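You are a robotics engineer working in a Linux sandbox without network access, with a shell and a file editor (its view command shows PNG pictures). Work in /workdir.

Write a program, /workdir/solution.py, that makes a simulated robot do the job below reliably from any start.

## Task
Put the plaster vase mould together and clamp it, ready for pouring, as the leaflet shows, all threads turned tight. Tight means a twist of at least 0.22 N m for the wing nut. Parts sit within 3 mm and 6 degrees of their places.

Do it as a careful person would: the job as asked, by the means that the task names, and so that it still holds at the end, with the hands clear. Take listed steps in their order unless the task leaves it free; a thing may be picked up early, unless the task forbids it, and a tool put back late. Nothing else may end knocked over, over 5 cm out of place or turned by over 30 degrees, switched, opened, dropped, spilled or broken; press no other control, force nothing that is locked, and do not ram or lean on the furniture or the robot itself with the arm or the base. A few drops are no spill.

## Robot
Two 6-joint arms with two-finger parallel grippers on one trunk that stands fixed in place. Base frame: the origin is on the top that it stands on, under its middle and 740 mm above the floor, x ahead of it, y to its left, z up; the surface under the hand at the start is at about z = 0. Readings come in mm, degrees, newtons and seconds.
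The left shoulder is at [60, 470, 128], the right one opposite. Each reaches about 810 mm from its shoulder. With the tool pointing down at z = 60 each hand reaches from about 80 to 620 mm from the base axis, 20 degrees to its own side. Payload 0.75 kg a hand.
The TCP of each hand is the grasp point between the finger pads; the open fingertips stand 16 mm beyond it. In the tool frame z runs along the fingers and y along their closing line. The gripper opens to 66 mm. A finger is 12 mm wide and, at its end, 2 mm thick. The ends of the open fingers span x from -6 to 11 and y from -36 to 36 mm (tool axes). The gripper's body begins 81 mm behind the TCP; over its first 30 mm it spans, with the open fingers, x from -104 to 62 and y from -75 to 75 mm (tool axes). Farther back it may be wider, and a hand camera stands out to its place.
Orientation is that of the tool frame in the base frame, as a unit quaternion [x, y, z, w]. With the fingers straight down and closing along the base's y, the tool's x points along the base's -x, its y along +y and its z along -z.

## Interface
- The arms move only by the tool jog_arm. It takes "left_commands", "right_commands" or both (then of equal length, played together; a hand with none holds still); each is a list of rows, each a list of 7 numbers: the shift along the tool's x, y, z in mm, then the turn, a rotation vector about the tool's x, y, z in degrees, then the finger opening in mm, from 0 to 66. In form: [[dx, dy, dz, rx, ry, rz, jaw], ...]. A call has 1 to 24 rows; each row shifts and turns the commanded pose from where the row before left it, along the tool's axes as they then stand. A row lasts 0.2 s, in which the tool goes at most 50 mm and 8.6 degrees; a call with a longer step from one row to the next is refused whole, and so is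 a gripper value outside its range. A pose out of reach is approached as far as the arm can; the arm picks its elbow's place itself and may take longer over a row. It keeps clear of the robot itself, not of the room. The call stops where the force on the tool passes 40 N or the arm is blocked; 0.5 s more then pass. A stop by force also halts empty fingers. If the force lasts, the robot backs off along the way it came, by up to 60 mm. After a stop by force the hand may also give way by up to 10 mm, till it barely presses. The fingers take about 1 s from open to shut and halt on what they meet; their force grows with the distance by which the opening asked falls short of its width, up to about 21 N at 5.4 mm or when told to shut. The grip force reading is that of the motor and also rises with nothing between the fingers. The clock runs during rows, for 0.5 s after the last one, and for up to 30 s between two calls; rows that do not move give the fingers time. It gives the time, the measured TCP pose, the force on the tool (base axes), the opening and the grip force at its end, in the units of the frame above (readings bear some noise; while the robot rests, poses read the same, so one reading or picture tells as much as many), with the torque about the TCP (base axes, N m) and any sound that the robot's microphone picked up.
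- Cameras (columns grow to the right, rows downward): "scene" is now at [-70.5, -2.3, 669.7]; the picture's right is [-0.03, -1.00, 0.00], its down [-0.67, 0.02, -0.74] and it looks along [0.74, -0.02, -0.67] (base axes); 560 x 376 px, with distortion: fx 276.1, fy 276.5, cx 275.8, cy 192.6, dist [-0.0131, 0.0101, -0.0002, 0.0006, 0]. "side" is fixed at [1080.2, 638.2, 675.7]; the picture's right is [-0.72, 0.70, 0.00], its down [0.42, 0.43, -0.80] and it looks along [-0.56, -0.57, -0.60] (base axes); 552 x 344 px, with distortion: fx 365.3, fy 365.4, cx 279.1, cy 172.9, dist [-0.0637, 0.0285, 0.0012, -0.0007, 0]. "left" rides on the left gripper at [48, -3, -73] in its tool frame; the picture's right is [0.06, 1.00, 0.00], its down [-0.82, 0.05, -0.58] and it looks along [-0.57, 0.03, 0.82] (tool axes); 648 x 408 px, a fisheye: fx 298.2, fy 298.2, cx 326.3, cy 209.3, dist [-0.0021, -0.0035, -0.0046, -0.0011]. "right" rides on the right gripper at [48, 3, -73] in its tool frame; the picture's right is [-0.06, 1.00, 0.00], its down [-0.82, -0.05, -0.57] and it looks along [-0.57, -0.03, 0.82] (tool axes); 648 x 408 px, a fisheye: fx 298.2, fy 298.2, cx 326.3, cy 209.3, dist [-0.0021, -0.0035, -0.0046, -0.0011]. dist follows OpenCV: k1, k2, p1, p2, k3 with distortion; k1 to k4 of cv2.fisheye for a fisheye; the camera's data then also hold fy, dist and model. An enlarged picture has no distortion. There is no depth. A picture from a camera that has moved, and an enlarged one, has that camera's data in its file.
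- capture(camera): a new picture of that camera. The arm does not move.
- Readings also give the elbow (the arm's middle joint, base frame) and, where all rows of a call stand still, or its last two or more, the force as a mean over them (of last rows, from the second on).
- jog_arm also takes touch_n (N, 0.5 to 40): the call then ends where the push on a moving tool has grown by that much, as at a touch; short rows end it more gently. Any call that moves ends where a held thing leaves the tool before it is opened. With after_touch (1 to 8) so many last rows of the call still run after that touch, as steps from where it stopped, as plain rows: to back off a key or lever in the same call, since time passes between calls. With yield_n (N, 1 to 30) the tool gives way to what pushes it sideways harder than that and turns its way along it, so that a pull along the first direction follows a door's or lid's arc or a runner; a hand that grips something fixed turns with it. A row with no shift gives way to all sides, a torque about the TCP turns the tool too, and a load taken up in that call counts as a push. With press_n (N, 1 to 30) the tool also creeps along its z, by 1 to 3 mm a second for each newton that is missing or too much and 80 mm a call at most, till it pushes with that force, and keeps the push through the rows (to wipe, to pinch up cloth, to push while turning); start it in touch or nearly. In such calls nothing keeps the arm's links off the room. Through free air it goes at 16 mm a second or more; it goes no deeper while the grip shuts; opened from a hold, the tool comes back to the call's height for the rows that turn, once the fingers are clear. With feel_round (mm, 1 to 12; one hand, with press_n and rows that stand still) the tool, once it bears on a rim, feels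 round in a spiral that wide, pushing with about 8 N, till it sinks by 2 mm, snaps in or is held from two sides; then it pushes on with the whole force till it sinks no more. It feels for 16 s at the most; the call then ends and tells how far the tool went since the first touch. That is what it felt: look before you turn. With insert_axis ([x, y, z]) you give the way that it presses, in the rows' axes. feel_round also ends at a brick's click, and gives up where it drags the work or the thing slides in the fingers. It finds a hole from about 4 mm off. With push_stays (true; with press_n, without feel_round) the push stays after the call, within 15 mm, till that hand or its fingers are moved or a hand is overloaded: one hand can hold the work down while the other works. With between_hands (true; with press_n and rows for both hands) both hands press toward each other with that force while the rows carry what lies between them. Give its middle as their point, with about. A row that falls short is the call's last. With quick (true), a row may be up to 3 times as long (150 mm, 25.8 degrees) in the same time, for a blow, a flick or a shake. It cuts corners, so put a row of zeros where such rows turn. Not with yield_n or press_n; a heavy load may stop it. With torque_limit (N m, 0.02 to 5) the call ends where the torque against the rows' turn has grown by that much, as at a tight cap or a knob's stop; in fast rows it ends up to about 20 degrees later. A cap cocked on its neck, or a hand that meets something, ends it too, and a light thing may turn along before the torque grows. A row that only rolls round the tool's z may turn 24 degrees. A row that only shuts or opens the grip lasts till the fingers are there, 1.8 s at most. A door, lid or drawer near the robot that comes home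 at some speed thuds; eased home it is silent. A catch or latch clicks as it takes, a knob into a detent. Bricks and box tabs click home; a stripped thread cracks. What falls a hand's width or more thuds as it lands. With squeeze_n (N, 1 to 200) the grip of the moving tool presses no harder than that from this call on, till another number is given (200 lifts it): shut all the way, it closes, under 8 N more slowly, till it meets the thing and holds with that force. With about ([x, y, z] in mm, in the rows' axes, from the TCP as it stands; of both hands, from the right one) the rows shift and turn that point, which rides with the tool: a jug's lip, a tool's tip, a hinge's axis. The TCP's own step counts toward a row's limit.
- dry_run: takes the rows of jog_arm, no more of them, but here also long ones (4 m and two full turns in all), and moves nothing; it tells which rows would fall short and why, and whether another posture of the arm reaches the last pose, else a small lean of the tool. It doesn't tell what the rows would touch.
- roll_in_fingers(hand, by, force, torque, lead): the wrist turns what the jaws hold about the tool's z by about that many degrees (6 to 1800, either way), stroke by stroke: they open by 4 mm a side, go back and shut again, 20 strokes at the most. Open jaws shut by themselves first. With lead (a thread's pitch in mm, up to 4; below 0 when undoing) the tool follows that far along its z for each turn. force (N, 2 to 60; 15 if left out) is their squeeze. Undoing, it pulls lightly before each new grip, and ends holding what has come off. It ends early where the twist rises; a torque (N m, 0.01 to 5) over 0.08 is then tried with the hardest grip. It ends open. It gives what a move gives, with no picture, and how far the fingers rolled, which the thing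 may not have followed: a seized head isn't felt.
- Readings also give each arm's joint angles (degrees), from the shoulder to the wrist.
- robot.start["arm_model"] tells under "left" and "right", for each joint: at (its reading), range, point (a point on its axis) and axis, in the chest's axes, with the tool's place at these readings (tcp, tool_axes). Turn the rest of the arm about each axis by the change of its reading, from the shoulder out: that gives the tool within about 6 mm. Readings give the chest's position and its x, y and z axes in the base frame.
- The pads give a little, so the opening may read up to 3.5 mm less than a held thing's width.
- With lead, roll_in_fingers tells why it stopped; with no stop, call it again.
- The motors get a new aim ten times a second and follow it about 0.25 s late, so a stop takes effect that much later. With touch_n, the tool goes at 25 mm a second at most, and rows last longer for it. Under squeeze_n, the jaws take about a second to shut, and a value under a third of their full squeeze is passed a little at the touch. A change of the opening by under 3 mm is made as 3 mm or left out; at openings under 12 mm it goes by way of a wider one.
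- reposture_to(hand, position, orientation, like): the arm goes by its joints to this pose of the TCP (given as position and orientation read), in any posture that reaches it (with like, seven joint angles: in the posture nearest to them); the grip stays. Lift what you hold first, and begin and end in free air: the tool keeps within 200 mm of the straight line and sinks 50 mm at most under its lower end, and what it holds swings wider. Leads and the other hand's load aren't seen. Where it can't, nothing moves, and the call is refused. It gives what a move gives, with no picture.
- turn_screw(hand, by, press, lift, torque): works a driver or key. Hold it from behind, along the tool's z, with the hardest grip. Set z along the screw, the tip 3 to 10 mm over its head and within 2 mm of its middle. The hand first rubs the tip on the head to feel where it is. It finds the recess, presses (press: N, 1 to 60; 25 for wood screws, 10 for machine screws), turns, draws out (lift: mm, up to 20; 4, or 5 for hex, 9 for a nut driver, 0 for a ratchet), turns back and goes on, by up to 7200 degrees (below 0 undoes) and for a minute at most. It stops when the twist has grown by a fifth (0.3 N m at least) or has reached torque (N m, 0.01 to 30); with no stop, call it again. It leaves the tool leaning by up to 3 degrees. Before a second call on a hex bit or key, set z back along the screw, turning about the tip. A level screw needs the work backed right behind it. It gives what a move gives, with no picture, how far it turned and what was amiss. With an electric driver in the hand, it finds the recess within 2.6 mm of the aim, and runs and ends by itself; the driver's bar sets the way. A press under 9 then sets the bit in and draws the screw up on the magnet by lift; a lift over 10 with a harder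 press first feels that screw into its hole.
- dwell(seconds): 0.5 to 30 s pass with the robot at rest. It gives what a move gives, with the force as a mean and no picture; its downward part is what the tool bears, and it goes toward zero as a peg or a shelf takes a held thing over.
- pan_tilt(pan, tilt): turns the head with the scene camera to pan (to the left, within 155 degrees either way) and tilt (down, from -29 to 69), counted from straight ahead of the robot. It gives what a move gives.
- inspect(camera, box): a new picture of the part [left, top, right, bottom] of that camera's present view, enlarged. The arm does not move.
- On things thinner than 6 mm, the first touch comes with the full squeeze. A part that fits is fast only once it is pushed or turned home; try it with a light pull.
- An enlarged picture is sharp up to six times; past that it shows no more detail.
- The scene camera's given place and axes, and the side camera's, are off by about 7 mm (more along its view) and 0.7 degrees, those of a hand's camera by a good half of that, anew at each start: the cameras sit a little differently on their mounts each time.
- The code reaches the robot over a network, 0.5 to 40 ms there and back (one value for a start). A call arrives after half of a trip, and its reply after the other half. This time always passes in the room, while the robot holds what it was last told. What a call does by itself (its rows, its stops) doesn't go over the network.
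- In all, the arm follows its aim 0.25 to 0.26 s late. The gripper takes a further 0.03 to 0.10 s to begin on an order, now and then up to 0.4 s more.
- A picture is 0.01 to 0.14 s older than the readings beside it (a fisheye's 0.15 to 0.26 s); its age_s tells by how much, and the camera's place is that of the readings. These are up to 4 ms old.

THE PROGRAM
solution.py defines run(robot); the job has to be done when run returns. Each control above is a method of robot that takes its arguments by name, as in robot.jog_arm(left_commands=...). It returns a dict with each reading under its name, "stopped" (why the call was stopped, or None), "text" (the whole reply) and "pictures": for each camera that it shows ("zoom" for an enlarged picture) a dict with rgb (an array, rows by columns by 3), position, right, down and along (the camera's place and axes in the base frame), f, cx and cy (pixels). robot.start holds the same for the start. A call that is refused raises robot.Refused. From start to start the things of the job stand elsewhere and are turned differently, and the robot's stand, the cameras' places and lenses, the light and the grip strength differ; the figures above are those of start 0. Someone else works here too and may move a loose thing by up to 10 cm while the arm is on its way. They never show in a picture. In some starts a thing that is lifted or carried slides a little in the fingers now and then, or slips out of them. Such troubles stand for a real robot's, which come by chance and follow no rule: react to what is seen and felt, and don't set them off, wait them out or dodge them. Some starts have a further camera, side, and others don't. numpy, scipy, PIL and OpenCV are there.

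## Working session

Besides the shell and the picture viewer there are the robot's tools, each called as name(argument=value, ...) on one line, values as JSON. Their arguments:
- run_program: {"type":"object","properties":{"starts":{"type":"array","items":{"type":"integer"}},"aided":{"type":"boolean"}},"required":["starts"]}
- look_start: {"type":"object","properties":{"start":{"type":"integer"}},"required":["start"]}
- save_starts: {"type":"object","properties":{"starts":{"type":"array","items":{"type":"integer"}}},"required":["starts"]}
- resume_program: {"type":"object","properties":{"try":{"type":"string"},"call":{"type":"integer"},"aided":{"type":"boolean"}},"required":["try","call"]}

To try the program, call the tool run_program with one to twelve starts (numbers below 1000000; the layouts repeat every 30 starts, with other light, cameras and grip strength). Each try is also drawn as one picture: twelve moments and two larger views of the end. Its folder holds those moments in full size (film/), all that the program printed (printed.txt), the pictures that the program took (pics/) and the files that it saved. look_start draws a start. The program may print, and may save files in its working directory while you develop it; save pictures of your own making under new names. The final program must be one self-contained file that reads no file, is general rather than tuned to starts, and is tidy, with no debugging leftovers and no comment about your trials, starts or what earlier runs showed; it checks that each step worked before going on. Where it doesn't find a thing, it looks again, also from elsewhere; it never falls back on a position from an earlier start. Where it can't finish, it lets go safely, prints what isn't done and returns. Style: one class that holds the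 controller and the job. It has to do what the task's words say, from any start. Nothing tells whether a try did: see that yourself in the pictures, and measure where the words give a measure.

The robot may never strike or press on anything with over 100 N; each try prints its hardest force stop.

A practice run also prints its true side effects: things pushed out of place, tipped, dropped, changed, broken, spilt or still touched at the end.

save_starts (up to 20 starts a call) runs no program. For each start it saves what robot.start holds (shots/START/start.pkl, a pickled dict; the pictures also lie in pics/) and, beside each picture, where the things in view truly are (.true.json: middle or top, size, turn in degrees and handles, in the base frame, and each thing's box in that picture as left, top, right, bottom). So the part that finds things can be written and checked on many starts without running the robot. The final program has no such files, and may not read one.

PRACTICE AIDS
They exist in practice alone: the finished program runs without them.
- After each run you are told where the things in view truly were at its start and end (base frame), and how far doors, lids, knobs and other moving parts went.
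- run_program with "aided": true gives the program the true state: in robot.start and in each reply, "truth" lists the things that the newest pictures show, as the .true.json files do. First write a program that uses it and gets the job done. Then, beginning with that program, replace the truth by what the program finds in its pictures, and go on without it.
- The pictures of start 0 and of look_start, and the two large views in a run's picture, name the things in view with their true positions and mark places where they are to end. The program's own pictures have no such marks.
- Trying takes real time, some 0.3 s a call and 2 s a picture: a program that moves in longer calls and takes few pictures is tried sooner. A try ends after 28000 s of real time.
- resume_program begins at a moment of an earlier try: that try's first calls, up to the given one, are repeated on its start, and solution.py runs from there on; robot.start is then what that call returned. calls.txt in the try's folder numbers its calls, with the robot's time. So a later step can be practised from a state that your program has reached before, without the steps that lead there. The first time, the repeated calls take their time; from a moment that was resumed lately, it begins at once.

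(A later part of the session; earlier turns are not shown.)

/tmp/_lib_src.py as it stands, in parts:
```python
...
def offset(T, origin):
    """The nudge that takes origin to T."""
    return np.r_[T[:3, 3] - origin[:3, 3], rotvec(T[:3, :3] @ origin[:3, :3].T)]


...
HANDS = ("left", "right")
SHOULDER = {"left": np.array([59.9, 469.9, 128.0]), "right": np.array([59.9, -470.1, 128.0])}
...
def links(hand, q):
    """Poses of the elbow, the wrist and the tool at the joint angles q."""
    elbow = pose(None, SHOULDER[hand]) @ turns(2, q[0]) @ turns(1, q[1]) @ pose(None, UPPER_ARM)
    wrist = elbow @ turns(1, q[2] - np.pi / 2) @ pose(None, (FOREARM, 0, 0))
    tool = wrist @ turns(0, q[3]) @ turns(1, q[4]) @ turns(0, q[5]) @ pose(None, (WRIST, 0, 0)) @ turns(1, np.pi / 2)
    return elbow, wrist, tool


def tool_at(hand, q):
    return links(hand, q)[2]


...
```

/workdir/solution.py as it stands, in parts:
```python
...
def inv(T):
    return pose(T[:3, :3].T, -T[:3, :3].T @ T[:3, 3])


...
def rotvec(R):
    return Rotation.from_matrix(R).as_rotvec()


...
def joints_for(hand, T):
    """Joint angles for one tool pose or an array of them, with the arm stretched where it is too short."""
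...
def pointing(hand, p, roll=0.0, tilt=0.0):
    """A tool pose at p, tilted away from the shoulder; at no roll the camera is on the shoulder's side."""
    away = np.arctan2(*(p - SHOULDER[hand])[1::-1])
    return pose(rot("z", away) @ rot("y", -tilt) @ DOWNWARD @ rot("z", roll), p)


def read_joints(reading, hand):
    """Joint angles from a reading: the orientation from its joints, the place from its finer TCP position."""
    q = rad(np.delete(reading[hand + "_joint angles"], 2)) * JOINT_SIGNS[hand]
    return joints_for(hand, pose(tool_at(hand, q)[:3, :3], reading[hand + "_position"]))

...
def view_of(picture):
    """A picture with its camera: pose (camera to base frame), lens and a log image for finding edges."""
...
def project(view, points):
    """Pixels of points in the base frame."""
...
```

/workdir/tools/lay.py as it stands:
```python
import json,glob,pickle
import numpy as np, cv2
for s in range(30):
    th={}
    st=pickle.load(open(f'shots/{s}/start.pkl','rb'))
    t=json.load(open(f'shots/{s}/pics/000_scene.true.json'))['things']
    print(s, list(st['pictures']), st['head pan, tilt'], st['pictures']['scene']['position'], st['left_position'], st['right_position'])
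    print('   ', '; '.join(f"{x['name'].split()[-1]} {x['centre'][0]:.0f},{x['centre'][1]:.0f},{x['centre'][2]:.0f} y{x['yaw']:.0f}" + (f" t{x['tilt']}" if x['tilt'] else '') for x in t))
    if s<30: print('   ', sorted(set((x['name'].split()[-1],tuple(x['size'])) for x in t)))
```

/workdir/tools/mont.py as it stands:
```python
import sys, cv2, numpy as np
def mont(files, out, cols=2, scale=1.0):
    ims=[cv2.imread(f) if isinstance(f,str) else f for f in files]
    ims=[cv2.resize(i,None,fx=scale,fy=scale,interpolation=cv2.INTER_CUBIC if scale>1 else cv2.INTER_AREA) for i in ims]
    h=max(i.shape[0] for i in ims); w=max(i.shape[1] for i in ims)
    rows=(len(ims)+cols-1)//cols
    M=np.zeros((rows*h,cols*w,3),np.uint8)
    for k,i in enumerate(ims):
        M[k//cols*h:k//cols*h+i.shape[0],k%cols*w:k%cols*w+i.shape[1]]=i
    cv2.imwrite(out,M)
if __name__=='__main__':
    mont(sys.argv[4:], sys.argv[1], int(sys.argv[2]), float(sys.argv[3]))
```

View /workdir/start0/pics/000_scene.png

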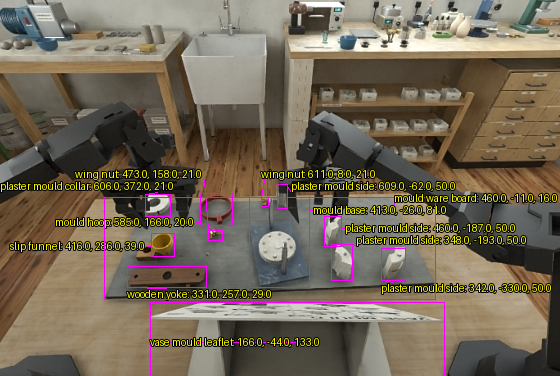

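```bash
cd /workdir; ls runs; ls runs/017_start0 runs/017_start0/pics; ls view; python3 tools/lay.py | grep -v "^    \[" | cut -c1-600
```

```text
002_start1
004_start0
005_start0
006_start0
007_start0
008_start0
009_start0
009_start15
009_start3
010_start3
010_start9
011_start3
012_start3
013_start6
014_start0
014_start3
015_start0
015_start3
016_start15
016_start3
017_start0
017_start13
017_start23
017_start6
runs/017_start0:
calls.txt
data.pkl
film
film.png
pics
printed.txt
solution.py

runs/017_start0/pics:
000_left.json
000_left.png
000_right.json
000_right.png
000_scene.json
000_scene.png
000_side.json
000_side.png
039_scene.json
039_scene.png
040_zoom.json
040_zoom.png
041_zoom.json
041_zoom.png
042_zoom.json
042_zoom.png
043_zoom.json
043_zoom.png
a.png
b.png
base.png
nut.png
rest.png
side.png
side0.png
side1.png
0 ['scene', 'right', 'left', 'side'] [-1.5, 42.1] [-70.5  -2.3 669.7] [298.0, 191.3, 278.7] [340.1, -89.7, 231.5]
    base 413,-26,81 y-169; side 348,-193,50 y-71; side 460,-187,50 y72; side 609,-62,50 y-32; side 342,-330,50 y-138; hoop 585,166,20 y107; collar 606,372,21 y30; yoke 331,257,29 y91; funnel 416,286,39 y37; nut 611,8,21 y-176 t90; nut 473,158,21 y-59 t90; leaflet 166,-44,133 y87; board 460,-11,16 y91
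1 ['scene', 'right', 'left', 'side'] [-0.6, 52.7] [-80.6  -0.8 654. ] [330.8, 124.5, 258.5] [274.7, -85.8, 263.6]
    base 421,-94,81 y-162; side 578,-424,50 y126; side 561,-287,50 y90; side 340,-254,50 y129; side 459,-430,50 y176; hoop 536,215,20 y96; collar 580,372,21 y-145; yoke 330,240,29 y90; funnel 408,271,39 y8; nut 311,52,21 y-150 t90; nut 478,402,9 y-70 t83; leaflet 169,-23,133 y91; board 455,-30,16 y90
2 ['scene', 'right', 'left', 'side'] [-3.2, 40.0] [-68.8  -5.1 673.1] [340.5, 90.3, 230.6] [309.7, -170.5, 279.1]
    base 425,-80,81 y90; side 401,-373,50 y16; side 561,-196,50 y-117; side 579,-374,50 y59; side 586,-447,50 y80; hoop 530,120,20 y90; collar 563,308,21 y-79; yoke 330,190,29 y90; funnel 411,202,39 y-36; nut 405,100,23 y90; nut 300,-36,21 y20 t90; leaflet 169,-67,133 y90; board 455,-80,16 y90
3 ['scene', 'right', 'left', 'side'] [0.2, 55.2] [-8.350e+01  3.000e-01  6.505e+02] [321.3, 147.3, 254.1] [328.9, -126.8, 231.2]
    base 425,-30,81 y90; side 438,-204,50 y-167; side 313,-107,50 y158; side 324,-207,50 y54; side 395,-422,50 y-99; hoop 575,173,20 y138; collar 526,371,21 y24; yoke 330,240,29 y90; funnel 415,315,41 y90; nut 627,26,10 y-65 t79; nut 405,225,23 y90; leaflet 164,-4,133 y89; board 455,-30,16 y90
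4 ['scene', 'right', 'left', 'side'] [4.6, 52.2] [-80.3   6.5 654.8] [374.9, 243.4, 232.5] [333.9, -113.1, 264.4]
    base 419,-22,81 y-153; side 507,-383,50 y67; side 574,-287,50 y91; side 608,-25,50 y-163; side 403,-318,50 y179; hoop 461,216,20 y-10; collar 601,378,21 y130; yoke 329,285,29 y90; funnel 414,360,41 y90; nut 600,114,21 y-86 t90; nut 269,365,7 y-73 t121; leaflet 163,7,133 y89; board 452,15,16 y90
5 ['scene', 'right', 'left', 'side'] [-0.4, 42.0] [-7.030e+01 -6.000e-01  6.699e+02] [301.1, 186.2, 261.0] [275.5, -84.1, 263.4]
    base 418,-31,81 y174; side 304,-263,50 y-137; side 587,-52,50 y-156; side 399,-304,50 y32; side 375,-385,50 y-84; hoop 611,187,20 y30; collar 565,420,21 y-18; yoke 336,284,29 y90; funnel 438,283,39 y-13; nut 364,442,10 y32 t79; nut 459,158,21 y1 t90; leaflet 171,43,133 y88; board 463,15,16 y90
6 ['scene', 'right', 'left', 'side'] [1.4, 42.5] [-70.8   2.3 669. ] [327.7, 132.5, 275.0] [322.6, -142.2, 232.2]
    base 541,-186,81 y86; side 576,5,50 y125; side 487,-360,50 y179; side 401,47,50 y-137; side 360,-257,50 y34; hoop 521,137,20 y-160; collar 587,337,21 y-157; yoke 329,237,29 y91; funnel 413,314,41 y91; nut 445,397,10 y-43 t77; nut 307,91,21 y-173 t90; leaflet 166,-20,133 y90; board 459,-30,16 y91
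7 ['scene', 'right', 'left', 'side'] [-1.2, 52.4] [-80.4  -1.6 654.4] [380.5, 254.7, 233.1] [342.7, -80.1, 231.2]
    base 401,14,81 y-105; side 359,-247,50 y-55; side 479,-173,50 y-109; side 389,-329,50 y-71; side 479,-323,50 y-36; hoop 555,256,20 y-93; collar 596,449,21 y-44; yoke 327,328,29 y91; funnel 410,404,41 y91; nut 637,42,8 y132 t88; nut 399,182,21 y-173 t90; leaflet 161,85,133 y92; board 458,60,16 y91
8 ['scene', 'right', 'left', 'side'] [-5.0, 43.6] [-72.1  -7.6 667.3] [334.8, 251.4, 275.1] [338.6, -94.7, 231.7]
    base 413,-33,81 y157; side 473,-379,50 y-73; side 574,-132,50 y-8; side 521,-230,50 y-85; side 358,-374,50 y15; hoop 543,186,20 y45; collar 530,355,21 y90; yoke 330,290,29 y90; funnel 415,365,41 y90; nut 611,319,21 y71 t90; nut 454,452,9 y73 t84; leaflet 170,10,133 y89; board 455,20,16 y90
9 ['scene', 'right', 'left', 'side'] [-9.3, 48.6] [-77.4 -13.5 659.9] [328.9, 127.9, 231.1] [320.6, -146.6, 232.0]
    base 427,-49,81 y90; side 588,-90,50 y-35; side 481,-345,50 y61; side 300,-191,50 y179; side 226,-340,18 y-1 t90; hoop 533,151,20 y90; collar 549,340,21 y131; yoke 333,221,29 y90; funnel 418,296,41 y90; nut 614,48,21 y-50 t90; nut 315,60,21 y-161 t90; leaflet 170,-30,133 y90; board 457,-49,16 y90
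10 ['scene', 'right', 'left', 'side'] [6.2, 58.2] [-87.4   7.9 646.8] [359.5, 213.2, 232.7] [276.3, -82.1, 275.1]
    base 425,4,81 y163; side 594,26,50 y-80; side 444,-159,50 y-109; side 574,-74,50 y174; side 541,-276,50 y14; hoop 526,223,20 y-104; collar 597,371,21 y-167; yoke 337,307,29 y89; funnel 423,380,41 y89; nut 409,278,21 y-72 t90; nut 356,127,21 y134 t90; leaflet 165,72,133 y90; board 457,35,16 y89
11 ['scene', 'right', 'left', 'side'] [-1.3, 43.2] [-71.3  -2.  668.1] [350.5, 228.2, 232.8] [344.0, -73.6, 230.7]
    base 594,38,80 y90 t2; side 534,-170,50 y173; side 452,-325,50 y19; side 619,-261,50 y-177; side 338,-288,50 y120; hoop 532,263,20 y90; collar 585,415,21 y-45; yoke 332,332,29 y90; funnel 454,382,40 y178 t5; nut 412,497,9 y-111 t87; nut 327,169,20 y165 t90; leaflet 170,53,133 y91; board 457,62,16 y90
12 ['scene', 'right', 'left', 'side'] [-2.2, 54.2] [-82.3  -3.  652. ] [321.3, 146.4, 232.3] [330.8, -120.4, 232.6]
    base 424,-54,81 y-155; side 597,-109,50 y-84; side 407,-207,50 y112; side 513,-400,50 y-50; side 411,-391,50 y-61; hoop 587,150,20 y37; collar 602,343,21 y-107; yoke 340,258,29 y89; funnel 427,331,41 y89; nut 408,101,21 y-81 t90; nut 436,415,9 y-10 t84; leaflet 163,38,133 y88; board 459,-15,16 y89
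13 ['scene', 'right', 'left', 'side'] [-0.2, 47.1] [-7.480e+01 -3.000e-01  6.621e+02] [314.2, 161.8, 232.0] [317.6, -153.5, 232.4]
    base 425,-30,81 y90; side 391,-206,50 y172; side 463,-351,50 y151; side 308,-184,50 y171; side 362,-314,50 y-93; hoop 605,-28,20 y44; collar 553,361,21 y140; yoke 330,240,29 y90; funnel 422,235,39 y-2; nut 386,406,7 y-149 t121; nut 284,281,12 y87 t70; leaflet 164,-37,133 y88; board 455,-30,16 y90
14 ['scene', 'right', 'left', 'side'] [-1.7, 47.8] [-75.6  -2.4 661. ] [341.5, 87.9, 230.2] [354.4, -220.7, 231.9]
    base 428,-54,81 y90; side 597,-278,50 y-87; side 293,-358,50 y-161; side 446,-207,50 y-13; side 423,-398,50 y-88; hoop 534,146,20 y90; collar 556,348,21 y160; yoke 334,217,29 y90; funnel 414,248,39 y-40; nut 369,-211,21 y41 t90; nut 319,54,21 y81 t90; leaflet 167,-24,133 y88; board 458,-54,16 y90
15 ['scene', 'right', 'left', 'side'] [8.8, 52.9] [-81.7  12.1 653.8] [322.4, 143.2, 231.2] [328.7, -128.4, 253.8]
    base 425,20,81 y90; side 592,84,50 y22; side 498,-181,50 y83; side 291,-284,50 y96; side 439,-338,50 y120; hoop 530,220,20 y90; collar 587,375,21 y108; yoke 330,290,29 y90; funnel 467,323,39 y50; nut 341,428,21 y-93 t90; nut 316,91,21 y-113 t90; leaflet 170,20,133 y90; board 455,20,16 y90
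16 ['scene', 'right', 'left', 'side'] [-0.4, 53.5] [-8.15e+01 -5.00e-01  6.53e+02] [313.1, 164.8, 259.5] [311.9, -165.3, 233.3]
    base 413,-5,81 y-24; side 551,-196,50 y173; side 479,-319,50 y-164; side 561,-412,50 y-120; side 478,-439,50 y177; hoop 530,170,20 y90; collar 561,323,21 y104; yoke 330,240,29 y90; funnel 434,374,39 y27; nut 405,150,23 y90; nut 567,30,21 y127 t90; leaflet 169,-6,133 y90; board 455,-30,16 y90
17 ['scene', 'right', 'left', 'side'] [6.6, 48.0] [-76.3   9.7 660.7] [337.8, 102.6, 231.4] [354.3, -220.3, 232.9]
    base 399,-100,81 y-86; side 598,-416,50 y-54; side 502,-352,50 y-129; side 576,-73,50 y65; side 362,-308,50 y34; hoop 586,37,20 y-95; collar 576,286,21 y147; yoke 332,200,29 y90; funnel 410,316,39 y110 t1; nut 475,132,21 y-1 t90; nut 386,38,21 y22 t90; leaflet 172,-86,133 y88; board 458,-70,16 y90
18 ['scene', 'right', 'left', 'side'] [-9.8, 40.0] [-70.  -15.5 673.1] [311.6, 166.0, 232.0] [317.8, -152.9, 257.0]
    base 424,-51,81 y90; side 501,-323,50 y76; side 344,-318,50 y-18; side 460,-210,50 y-6; side 585,-437,50 y-137; hoop 588,107,20 y12; collar 540,320,21 y141; yoke 331,220,29 y90; funnel 396,332,40 y-175 t6; nut 416,97,20 y-96 t90; nut 394,179,20 y-170 t90; leaflet 170,-30,133 y90; board 454,-51,16 y90
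19 ['scene', 'right', 'left', 'side'] [-1.6, 54.6] [-82.7  -2.1 651.5] [316.8, 157.3, 266.6] [344.5, -70.0, 231.2]
    base 404,-50,81 y-167; side 495,-196,50 y-118; side 581,-319,50 y53; side 381,-349,50 y-127; side 594,-182,50 y-43; hoop 485,157,20 y55; collar 573,317,21 y-61; yoke 324,225,29 y90; funnel 408,301,41 y90; nut 331,88,21 y54 t90; nut 414,385,10 y-35 t80; leaflet 171,-42,133 y90; board 451,-44,16 y90
20 ['scene', 'right', 'left', 'side'] [-8.5, 55.5] [-84.6 -11.3 650.3] [324.3, 140.5, 232.7] [326.4, -132.2, 232.5]
    base 402,-48,81 y-92; side 427,-403,50 y-107; side 430,-224,50 y34; side 589,-431,50 y-76; side 249,-321,18 y-60 t90; hoop 609,-36,20 y171; collar 594,309,21 y37; yoke 337,236,29 y91; funnel 423,373,39 y-95; nut 413,147,23 y91; nut 473,171,21 y0 t90; leaflet 181,13,133 y89; board 465,-32,16 y91
21 ['scene', 'right', 'left', 'side'] [-10.0, 54.5] [-83.8 -13.4 651.6] [322.5, 144.3, 232.3] [334.6, -707.6, 223.5]
    base 377,-80,81 y90; side 538,-442,50 y-38; side 606,-130,50 y-167; side 387,-429,50 y-76; side 611,-297,50 y-100; hoop 517,134,20 y-89; collar 556,314,21 y-40; yoke 339,217,29 y89; funnel 425,291,41 y89; nut 324,58,21 y150 t90; nut 397,106,21 y-73 t90; leaflet 162,18,133 y91; board 461,-54,16 y89
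22 ['scene', 'right', 'left', 'side'] [9.8, 50.4] [-79.4  14.  657.3] [276.1, 222.2, 310.4] [383.5, -634.3, 223.3]
    base 425,20,81 y90; side 371,-334,50 y-180; side 319,-62,50 y161; side 508,-167,50 y-143; side 489,-344,50 y-24; hoop 567,237,20 y89; collar 566,364,21 y-87; yoke 330,290,29 y90; funnel 432,418,39 y-79; nut 429,172,21 y-161 t90; nut 367,454,8 y-8 t90; leaflet 164,37,133 y92; board 455,20,16 y90
23 ['scene', 'right', 'left', 'side'] [1.0, 53.4] [-81.5   1.5 653. ] [404.5, 305.7, 232.8] [287.4, -5.7, 230.5]
    base 429,38,81 y-154; side 587,45,50 y2; side 431,-175,50 y-42; side 252,-247,18 y21 t90; side 312,-154,50 y2; hoop 589,256,20 y105; collar 530,389,21 y91; yoke 331,319,29 y91; funnel 415,396,41 y91; nut 553,164,21 y175 t90; nut 526,485,10 y-89 t86; leaflet 163,65,133 y89; board 463,53,16 y91
24 ['scene', 'right', 'left', 'side'] [-7.2, 50.7] [-79.1 -10.1 656.8] [326.8, 133.3, 231.9] [315.4, -728.1, 222.5]
    base 398,-213,81 y97; side 541,-169,50 y-105; side 611,-359,50 y-40; side 441,-372,50 y98; side 614,-78,50 y43; hoop 575,226,20 y-169; collar 530,369,21 y-9; yoke 327,238,29 y91; funnel 411,314,41 y91; nut 420,217,21 y159 t90; nut 592,40,21 y-149 t90; leaflet 164,-36,133 y89; board 457,-30,16 y91
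25 ['scene', 'right', 'left', 'side'] [-12.4, 49.1] [-78.8 -17.8 659.2] [330.5, 123.4, 231.5] [314.9, -160.7, 278.2]
    base 425,-80,81 y90; side 437,-479,50 y-99; side 615,-203,50 y-12; side 375,-399,50 y145; side 529,-455,50 y91; hoop 595,-30,20 y-50; collar 544,318,21 y82; yoke 330,190,29 y90; funnel 437,308,39 y-31; nut 315,-29,21 y-8 t90; nut 469,96,21 y57 t90; leaflet 170,-80,133 y90; board 455,-80,16 y90
26 ['scene', 'right', 'left', 'side'] [-13.8, 49.7] [-79.8 -19.7 658.4] [338.5, 100.3, 258.3] [403.7, -303.8, 233.0]
    base 385,-148,81 y80; side 509,-469,50 y-169; side 350,-500,50 y10; side 564,-225,50 y6; side 522,-346,50 y147; hoop 517,45,20 y0; collar 566,284,21 y149; yoke 327,164,29 y90; funnel 398,276,40 y-24 t5; nut 422,51,20 y45 t90; nut 614,112,20 y163 t90; board 452,-106,16 y90; leaflet 163,-106,133 y91
27 ['scene', 'right', 'left', 'side'] [9.0, 44.3] [-73.4  13.8 666.4] [322.0, 145.2, 232.2] [317.7, -154.9, 265.6]
    base 395,-42,81 y113; side 539,-200,50 y-168; side 568,-297,50 y89; side 418,-260,50 y74; side 310,-237,50 y3; hoop 540,171,20 y89; collar 586,296,21 y163; yoke 342,246,29 y89; funnel 441,372,39 y-46; nut 603,-28,21 y-173 t90; nut 604,30,21 y-154 t90; leaflet 169,-106,133 y91; board 460,-27,16 y89
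28 ['scene', 'right', 'left', 'side'] [2.9, 50.8] [-78.7   4.1 656.7] [325.5, 136.7, 231.0] [322.0, -142.8, 231.4]
    base 427,-11,81 y91; side 599,-23,50 y-134; side 606,-335,50 y-76; side 435,-234,50 y40; side 348,-323,50 y-64; hoop 446,172,20 y101; collar 606,348,21 y-4; yoke 327,257,29 y91; funnel 455,331,39 y141; nut 608,-97,21 y-151 t90; nut 599,109,21 y165 t90; leaflet 167,3,133 y89; board 457,-11,16 y91
29 ['scene', 'right', 'left', 'side'] [-9.7, 43.5] [-72.8 -14.8 667.6] [321.4, 147.8, 276.1] [323.3, -140.5, 232.2]
    base 413,-94,81 y153; side 495,-284,50 y147; side 614,-179,50 y52; side 447,-475,50 y24; side 361,-454,50 y-45; hoop 582,76,20 y89; collar 605,255,21 y-154; yoke 326,189,29 y90; funnel 464,325,39 y38; nut 397,79,21 y30 t90; nut 416,166,21 y-45 t90; leaflet 166,-138,133 y91; board 451,-81,16 y90
```

```bash
cd /workdir; python3 tools/mont.py view/a.png 3 1.0 runs/017_start23/pics/*_scene.png runs/017_start23/pics/*zoom.png; ls runs/00[4-8]*/pics | head -100
```

```text
runs/004_start0/pics:
000_left.json
000_left.png
000_right.json
000_right.png
000_scene.json
000_scene.png
000_side.json
000_side.png
001_zoom.json
001_zoom.png
002_zoom.json
002_zoom.png
003_zoom.json
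003_zoom.png
004_zoom.json
004_zoom.png
005_zoom.json
005_zoom.png
006_zoom.json
006_zoom.png
007_zoom.json
007_zoom.png
008_zoom.json
008_zoom.png
009_zoom.json
009_zoom.png
010_zoom.json
010_zoom.png
011_left.json
011_left.png

runs/005_start0/pics:
000_left.json
000_left.png
000_right.json
000_right.png
000_scene.json
000_scene.png
000_side.json
000_side.png
102_zoom.json
102_zoom.png
103_zoom.json
103_zoom.png
104_zoom.json
104_zoom.png
105_zoom.json
105_zoom.png

runs/006_start0/pics:
000_left.json
000_left.png
000_right.json
000_right.png
000_scene.json
000_scene.png
000_side.json
000_side.png
006_right.json
006_right.png
007_zoom.json
007_zoom.png
012_right.json
012_right.png
013_zoom.json
013_zoom.png
017_right.json
017_right.png
018_zoom.json
018_zoom.png
024_right.json
024_right.png
025_zoom.json
025_zoom.png
030_right.json
030_right.png
031_zoom.json
031_zoom.png
036_right.json
036_right.png
037_zoom.json
037_zoom.png
045_right.json
045_right.png
046_zoom.json
046_zoom.png
051_right.json
051_right.png
052_zoom.json
052_zoom.png
057_right.json
057_right.png
058_zoom.json
058_zoom.png
063_right.json
063_right.png
064_zoom.json
064_zoom.png
141_left.json
```

View /workdir/view/a.png

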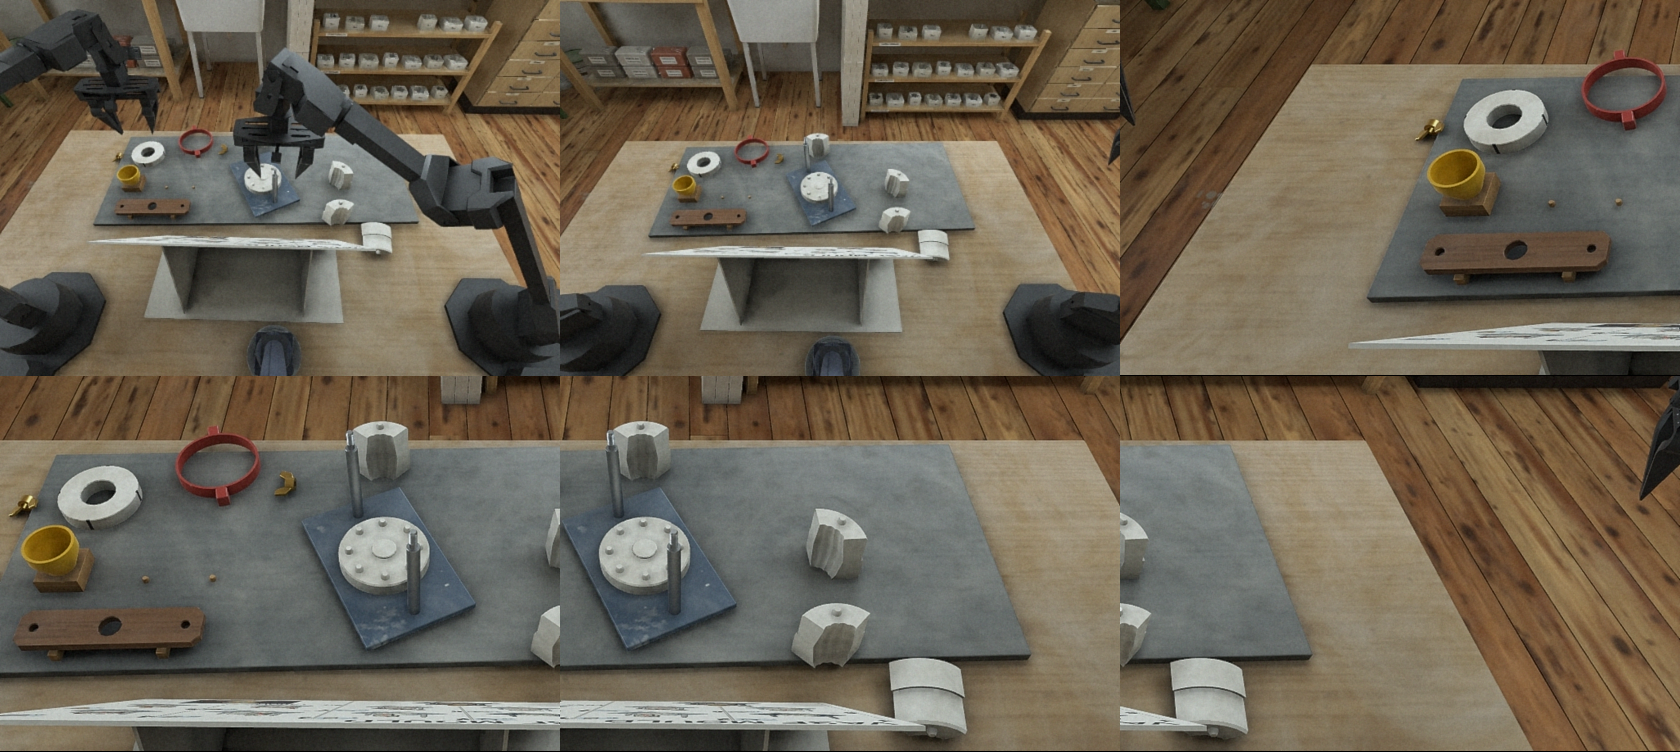

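```bash
cd /workdir; python3 tools/mont.py view/a.png 2 1.0 runs/005_start0/pics/10*_zoom.png; python3 tools/mont.py view/b.png 4 0.6 runs/006_start0/pics/1*_zoom.png runs/006_start0/pics/2*_zoom.png 2>/dev/null; ls runs/006_start0/pics | grep png | tail -20
```

```text
052_zoom.png
057_right.png
058_zoom.png
063_right.png
064_zoom.png
141_left.png
142_zoom.png
147_left.png
148_zoom.png
152_left.png
153_zoom.png
159_left.png
160_zoom.png
165_left.png
166_zoom.png
172_left.png
173_zoom.png
177_left.png
178_zoom.png
183_left.png
```

View /workdir/view/a.png

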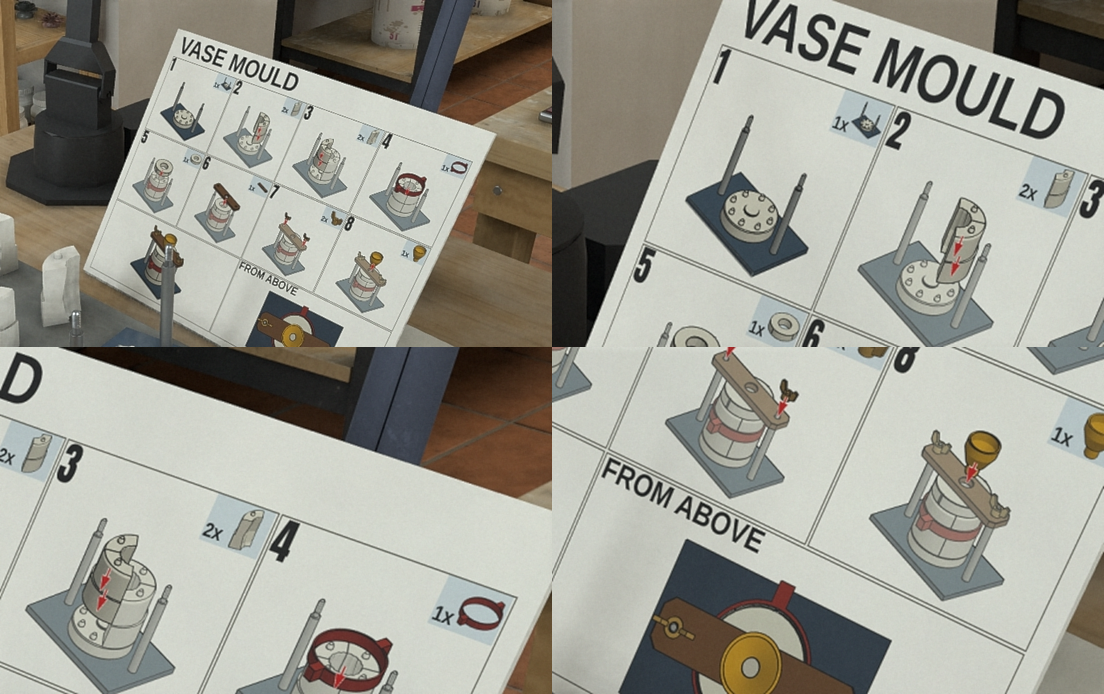

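```bash
cd /workdir; cat > /tmp/sag.py <<'E'
import sys; sys.path.insert(0,'/workdir/tools')
from lib import *
for s in (0,6):
    D=pickle.load(open(f'runs/017_start{s}/data.pkl','rb'))
    for h in HANDS:
        print(s,h)
        for hh,qc,qm in D['log']:
            if hh==h:
                e,w,t=links(h,qm); r=lambda T:norm((T[:3,3]-SHOULDER[h])[:2])
                print(np.degrees(qc).round(0), np.degrees(qm-qc), round(r(e)),round(r(w)),round(r(t)), offset(tool_at(h,qm),tool_at(h,qc))[:3].round(1))
E
python3 /tmp/sag.py; cat runs/017_start0/printed.txt | head
```

```text
0 left
[-27.   4.  90.  -0.  86.   0.] [-0.01  0.89  0.43  0.1   0.08  0.05] 86 384 379 [-0.7  0.7 -8.1]
[-27.   4.  90.   0.  86.  90.] [0.   0.87 0.39 0.1  0.04 0.06] 86 384 380 [-0.4  0.6 -7.8]
[-27.   4.  90.  -0.  86. -90.] [ 0.01  0.64  1.   -0.   -0.14  0.07] 84 383 377 [-2.4  1.3 -9.4]
[-19.  20.  70.   0.  70.   0.] [ 0.05  1.1   0.65 -0.13  0.44  0.29] 165 465 526 [ -2.3   0.8 -14.8]
[-25.  32.  61.  -0.  43.  -0.] [ 0.14  1.22  0.6  -0.06  0.08  0.04] 213 512 648 [  0.1   1.5 -18.6]
[-25.  32.  61.   0.  43. 150.] [-0.06  1.46  0.77  0.14 -0.13  0.14] 214 513 649 [ -0.4  -0.2 -22.1]
[  0. -24. 131.  -0.  29.   0.] [ 0.38  0.78  0.06 -0.9   0.36  1.39] 65 222 360 [-0.2  0.9 -6.2]
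[  0. -22. 118.   0.  85.   0.] [0.3  0.66 0.14 0.3  0.1  0.73] 55 243 240 [-0.1  2.3 -3.5]
[  0.  -9. 108.   0. 101.   0.] [0.23 0.75 0.13 0.22 0.12 0.65] 16 312 240 [ 0.   1.7 -3.5]
[   0.  -16.  128.  180.    2. -180.] [-0.08  1.05  0.26 -2.87 -0.7   4.88] 19 255 441 [  0.4  -0.3 -12.4]
[ 29. -10. 100.  -0.  89.   0.] [-0.54  0.83  0.06  0.2   0.4  -0.27] 13 313 309 [ 0.9 -2.  -4.8]
0 right
[27.  4. 90.  0. 86.  0.] [-0.13  1.15  0.46 -0.2  -0.11 -0.15] 87 385 380 [  0.6  -1.4 -10. ]
[27.  4. 90.  0. 86. 90.] [ 0.05  1.    0.51 -0.1  -0.11 -0.08] 86 385 380 [-0.4 -0.2 -9.3]
[ 27.   4.  90.  -0.  86. -90.] [-0.05  0.57  0.76 -0.2  -0.43  0.02] 84 383 379 [-0.3 -1.3 -7.7]
[19. 20. 70.  0. 70. -0.] [ 0.14  1.28  0.95 -0.21 -0.13  0.02] 166 465 527 [ -1.5   0.1 -17.7]
[25. 32. 60. -0. 43.  0.] [ 0.13  1.36  0.7  -0.42  0.54  0.13] 213 512 647 [ -1.9  -0.4 -22. ]
[ 25.  32.  60.   0.  43. 150.] [ 0.05  1.38  0.86 -0.24  0.37  0.16] 213 512 647 [ -1.7  -0.8 -23. ]
[  0. -24. 131.  -0.  29.   0.] [ 0.28  0.66  0.47 -0.43  0.27  0.38] 65 221 358 [-1.8  1.  -8.3]
[  0. -22. 118.   0.  85.   0.] [0.25 0.49 0.3  0.1  0.31 0.38] 56 242 238 [-1.7  1.4 -3.6]
[  0.  -9. 108.   0. 101.   0.] [0.33 0.51 0.63 0.12 0.16 0.56] 15 310 238 [-2.5  1.8 -4.4]
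[   0.  -16.  128.  180.    2. -180.] [-0.25  0.31  0.96 -4.91 -0.83  5.1 ] 23 251 437 [ -3.6  -1.4 -12.8]
[-29. -10. 100.  -0.  89.  -0.] [-0.    0.05  0.8  -0.1   0.45 -0.03] 9 309 305 [-4.   1.8 -4.4]
6 left
[-27.   4.  90.  -0.  86.   0.] [ 0.09  0.8   1.01 -0.1  -0.31  0.04] 85 383 378 [ -1.7   1.1 -10.5]
[-27.   4.  90.   0.  86.  90.] [ 0.03  0.9   0.66 -0.   -0.06 -0.11] 86 384 379 [-1.1  0.8 -9.4]
[-27.   4.  90.  -0.  86. -90.] [ 0.05  0.54  1.01 -0.2  -0.25  0.31] 84 382 378 [-2.4  0.8 -8.8]
[-19.  20.  70.   0.  70.   0.] [-0.    1.03  0.64 -0.11  0.23  0.24] 165 464 526 [ -1.8   0.2 -13.8]
[-25.  32.  61.  -0.  43.  -0.] [ 0.14  1.73  0.24 -0.46  0.33  0.34] 215 514 649 [  0.5   0.3 -22.2]
[-25.  32.  61.   0.  43. 150.] [ 0.12  1.48  0.67 -0.04  0.14  0.26] 214 513 648 [ -0.1   1.4 -22.3]
[  0. -24. 131.  -0.  29.   0.] [ 0.51  0.73  0.17 -0.99  0.4   1.65] 65 221 359 [-0.8  1.5 -6.8]
[  0. -22. 118.   0.  85.   0.] [ 0.32  0.78 -0.02  0.1   0.03  0.45] 54 244 241 [ 0.9  1.7 -3.2]
[  0.  -9. 108.   0. 101.   0.] [0.22 0.74 0.11 0.32 0.04 0.44] 16 312 240 [ 0.3  2.  -3.5]
[   0.  -16.  128.  180.    2. -180.] [-0.25  0.7   0.44 -4.38 -0.46  4.6 ] 21 254 440 [ -0.6  -1.4 -10.5]
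[ 29. -10. 100.  -0.  89.   0.] [-0.35  0.61  0.32  0.3   0.18 -0.09] 12 312 308 [-0.2 -1.1 -4.9]
6 right
[27.  4. 90.  0. 86.  0.] [ 0.19  0.92  0.34 -0.2   0.13 -0.03] 86 384 380 [-0.9  0.2 -7.9]
[27.  4. 90.  0. 86. 90.] [ 0.14  0.85  0.54  0.2   0.11 -0.08] 86 384 379 [-2.1  0.8 -8.4]
[ 27.   4.  90.  -0.  86. -90.] [-0.02  0.66  0.7  -0.1  -0.06  0.16] 85 383 378 [-1.4 -1.2 -8. ]
[19. 20. 70.  0. 70. -0.] [ 0.28  1.47  0.11 -0.19  0.32  0.16] 167 466 528 [ -0.4   1.9 -14.6]
[25. 32. 60. -0. 43.  0.] [-0.06  1.14  0.98 -0.14  0.18  0.06] 212 512 647 [ -1.4  -1.7 -20.8]
[ 25.  32.  60.   0.  43. 150.] [-0.07  1.33  0.34  0.08  0.23  0.09] 213 512 649 [  0.2  -0.6 -18.2]
[  0. -24. 131.  -0.  29.   0.] [ 0.23  0.32  0.49 -0.97  0.5   1.09] 67 219 357 [-2.8 -0.2 -6.8]
[  0. -22. 118.   0.  85.   0.] [ 0.27  0.39  0.48 -0.    0.53  0.39] 56 242 237 [-3.3  1.1 -4.1]
[  0.  -9. 108.   0. 101.   0.] [0.23 0.36 0.55 0.18 0.39 0.26] 14 310 237 [-3.1  1.6 -3.2]
[   0.  -16.  128.  180.    2. -180.] [-0.14  0.24  0.93 -8.17 -0.43  7.76] 24 251 437 [ -3.1  -0.1 -10.8]
[-29. -10. 100.  -0.  89.  -0.] [0.39 0.11 0.72 0.3  0.47 0.16] 10 309 305 [-2.   4.7 -4.3]
left 0.8 None [ 0.2   -0.3   -2.7    0.004  0.003  0.   ]
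right 1.5 None [ 0.6   -0.1   -4.7   -0.009  0.005 -0.   ]
dict_keys(['stopped', 'text', 'clock', 'left_position', 'left_orientation', 'left_wrist_force', 'left_moment', 'left_opening', 'left_grasp_force', 'left_joint angles', 'left_elbow', 'right_position', 'right_orientation', 'right_wrist_force', 'right_moment', 'right_opening', 'right_grasp_force', 'right_joint angles', 'right_elbow', 'chest position', 'chest axes', 'head pan, tilt', 'truth', 'pictures']) []
dict_keys(['stopped', 'text', 'taken', 'truth', 'pictures'])
[ 26.10979859 116.9667536 ] [529.47182763 266.02989942]
dict_keys(['stopped', 'text', '2.51 times; it has an f, cx and cy of its own', 'truth', 'pictures']) (375, 560, 3) 694.3
```

```bash
cd /workdir; python3 - <<'E'
import sys; sys.path.insert(0,'tools')
from mont import mont
mont([f'shots/{s}/pics/000_scene.png' for s in range(30)],'view/a.png',6,0.55)
E
```

```text
(no output)
```

View /workdir/view/a.png

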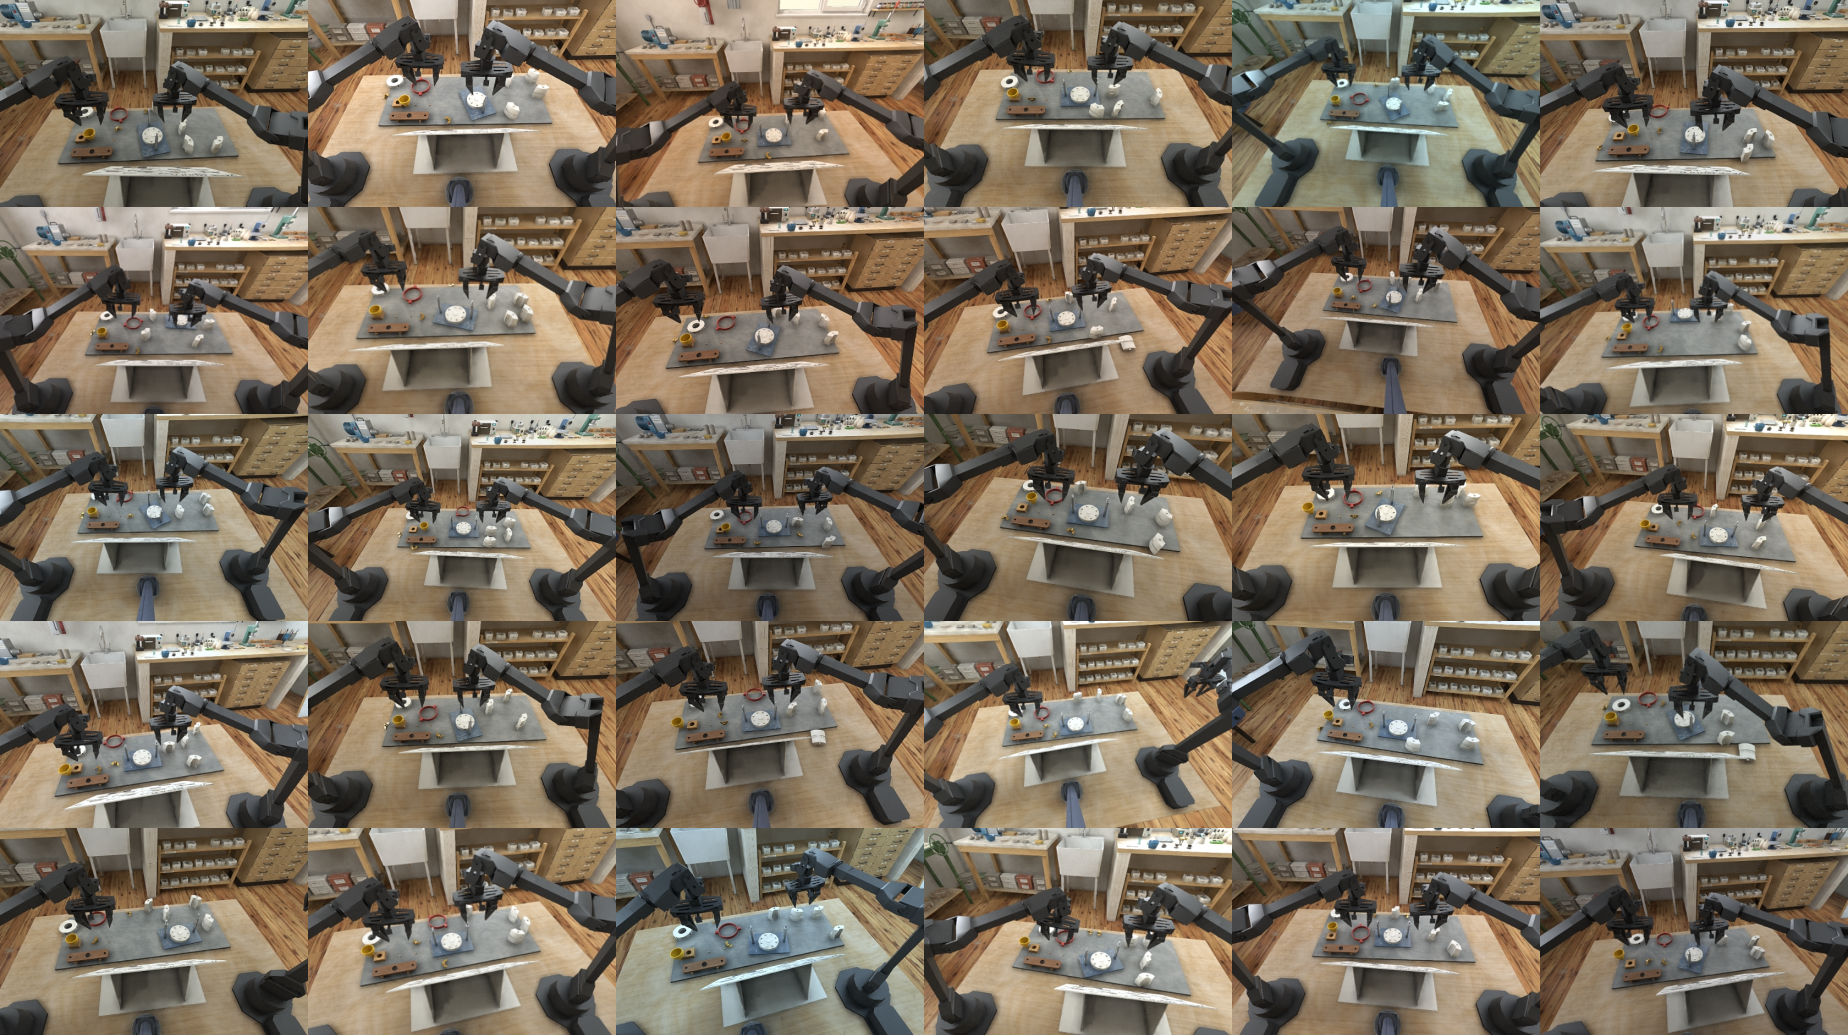

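```bash
cd /workdir; python3 - <<'E'
import pickle
print([round(pickle.load(open(f'shots/{s}/start.pkl','rb'))['pictures']['scene']['f']) for s in range(30)])
E
cat > dev/t4.py <<'E'
import pickle
def run(robot):
    cmd={}
    for h in HANDS:
        cmd[h]=tool_at(h,read_joints(robot.start,h))
        r=robot.reposture_to(hand=h,position=[float(x) for x in cmd[h][:3,3]],orientation=[float(x) for x in Rotation.from_matrix(cmd[h][:3,:3]).as_quat()])
    sg={'left':1,'right':-1}
    q={h:joints_for(h,pointing(h,np.array([300,640*sg[h],230.]))) for h in HANDS}
    q0={h:joints_for(h,cmd[h]) for h in q}; n=max(2,int(max(np.abs(q[h]-q0[h]).max() for h in q)/.08)+2)
    rows={h:[] for h in q}
    for h in q:
        for i in range(1,n+1):
            T=tool_at(h,q0[h]+(q[h]-q0[h])*i/n); d=inv(cmd[h])@T; rows[h].append([*map(float,d[:3,3]),*map(float,np.degrees(rotvec(d[:3,:3]))),40]); cmd[h]=T
    for i in range(0,n,24): r=robot.jog_arm(**{h+'_commands':rows[h][i:i+24] for h in q})
    r=robot.pan_tilt(pan=0,tilt=52); read={k:v for k,v in r.items() if k not in('pictures','truth')}
    r=robot.capture(camera='scene'); whole=r['pictures']['scene']; truth=r['truth']
    v=view_of(whole); px=project(v,np.array([[x,y,z] for x in (170,680) for y in (-570,560) for z in (0,90)])); lo,hi=np.maximum(px.min(0),0),np.minimum(px.max(0),v.size)
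    pics=[]
    for y in np.linspace(lo[1],hi[1]-94,int(np.ceil((hi[1]-lo[1]-6)/88))):
        for x in np.linspace(lo[0],hi[0]-140,int(np.ceil((hi[0]-lo[0]-6)/134))):
            r=robot.inspect(camera='scene',box=[int(x),int(y),int(x)+140,int(y)+94]); pics.append(r['pictures']['zoom'])
    hands={h:robot.inspect(camera=h,box=[150,130,502,352])['pictures']['zoom'] for h in HANDS}
    pickle.dump(dict(whole=whole,pics=pics,truth=truth,read=read,hands=hands,start=robot.start['truth']),open('data.pkl','wb'))
E
cat src/*.py dev/t4.py > solution.py
```

```text
[276, 281, 230, 276, 223, 279, 230, 294, 267, 254, 215, 242, 226, 216, 226, 286, 291, 255, 255, 263, 264, 222, 266, 283, 279, 293, 286, 280, 264, 247]
```

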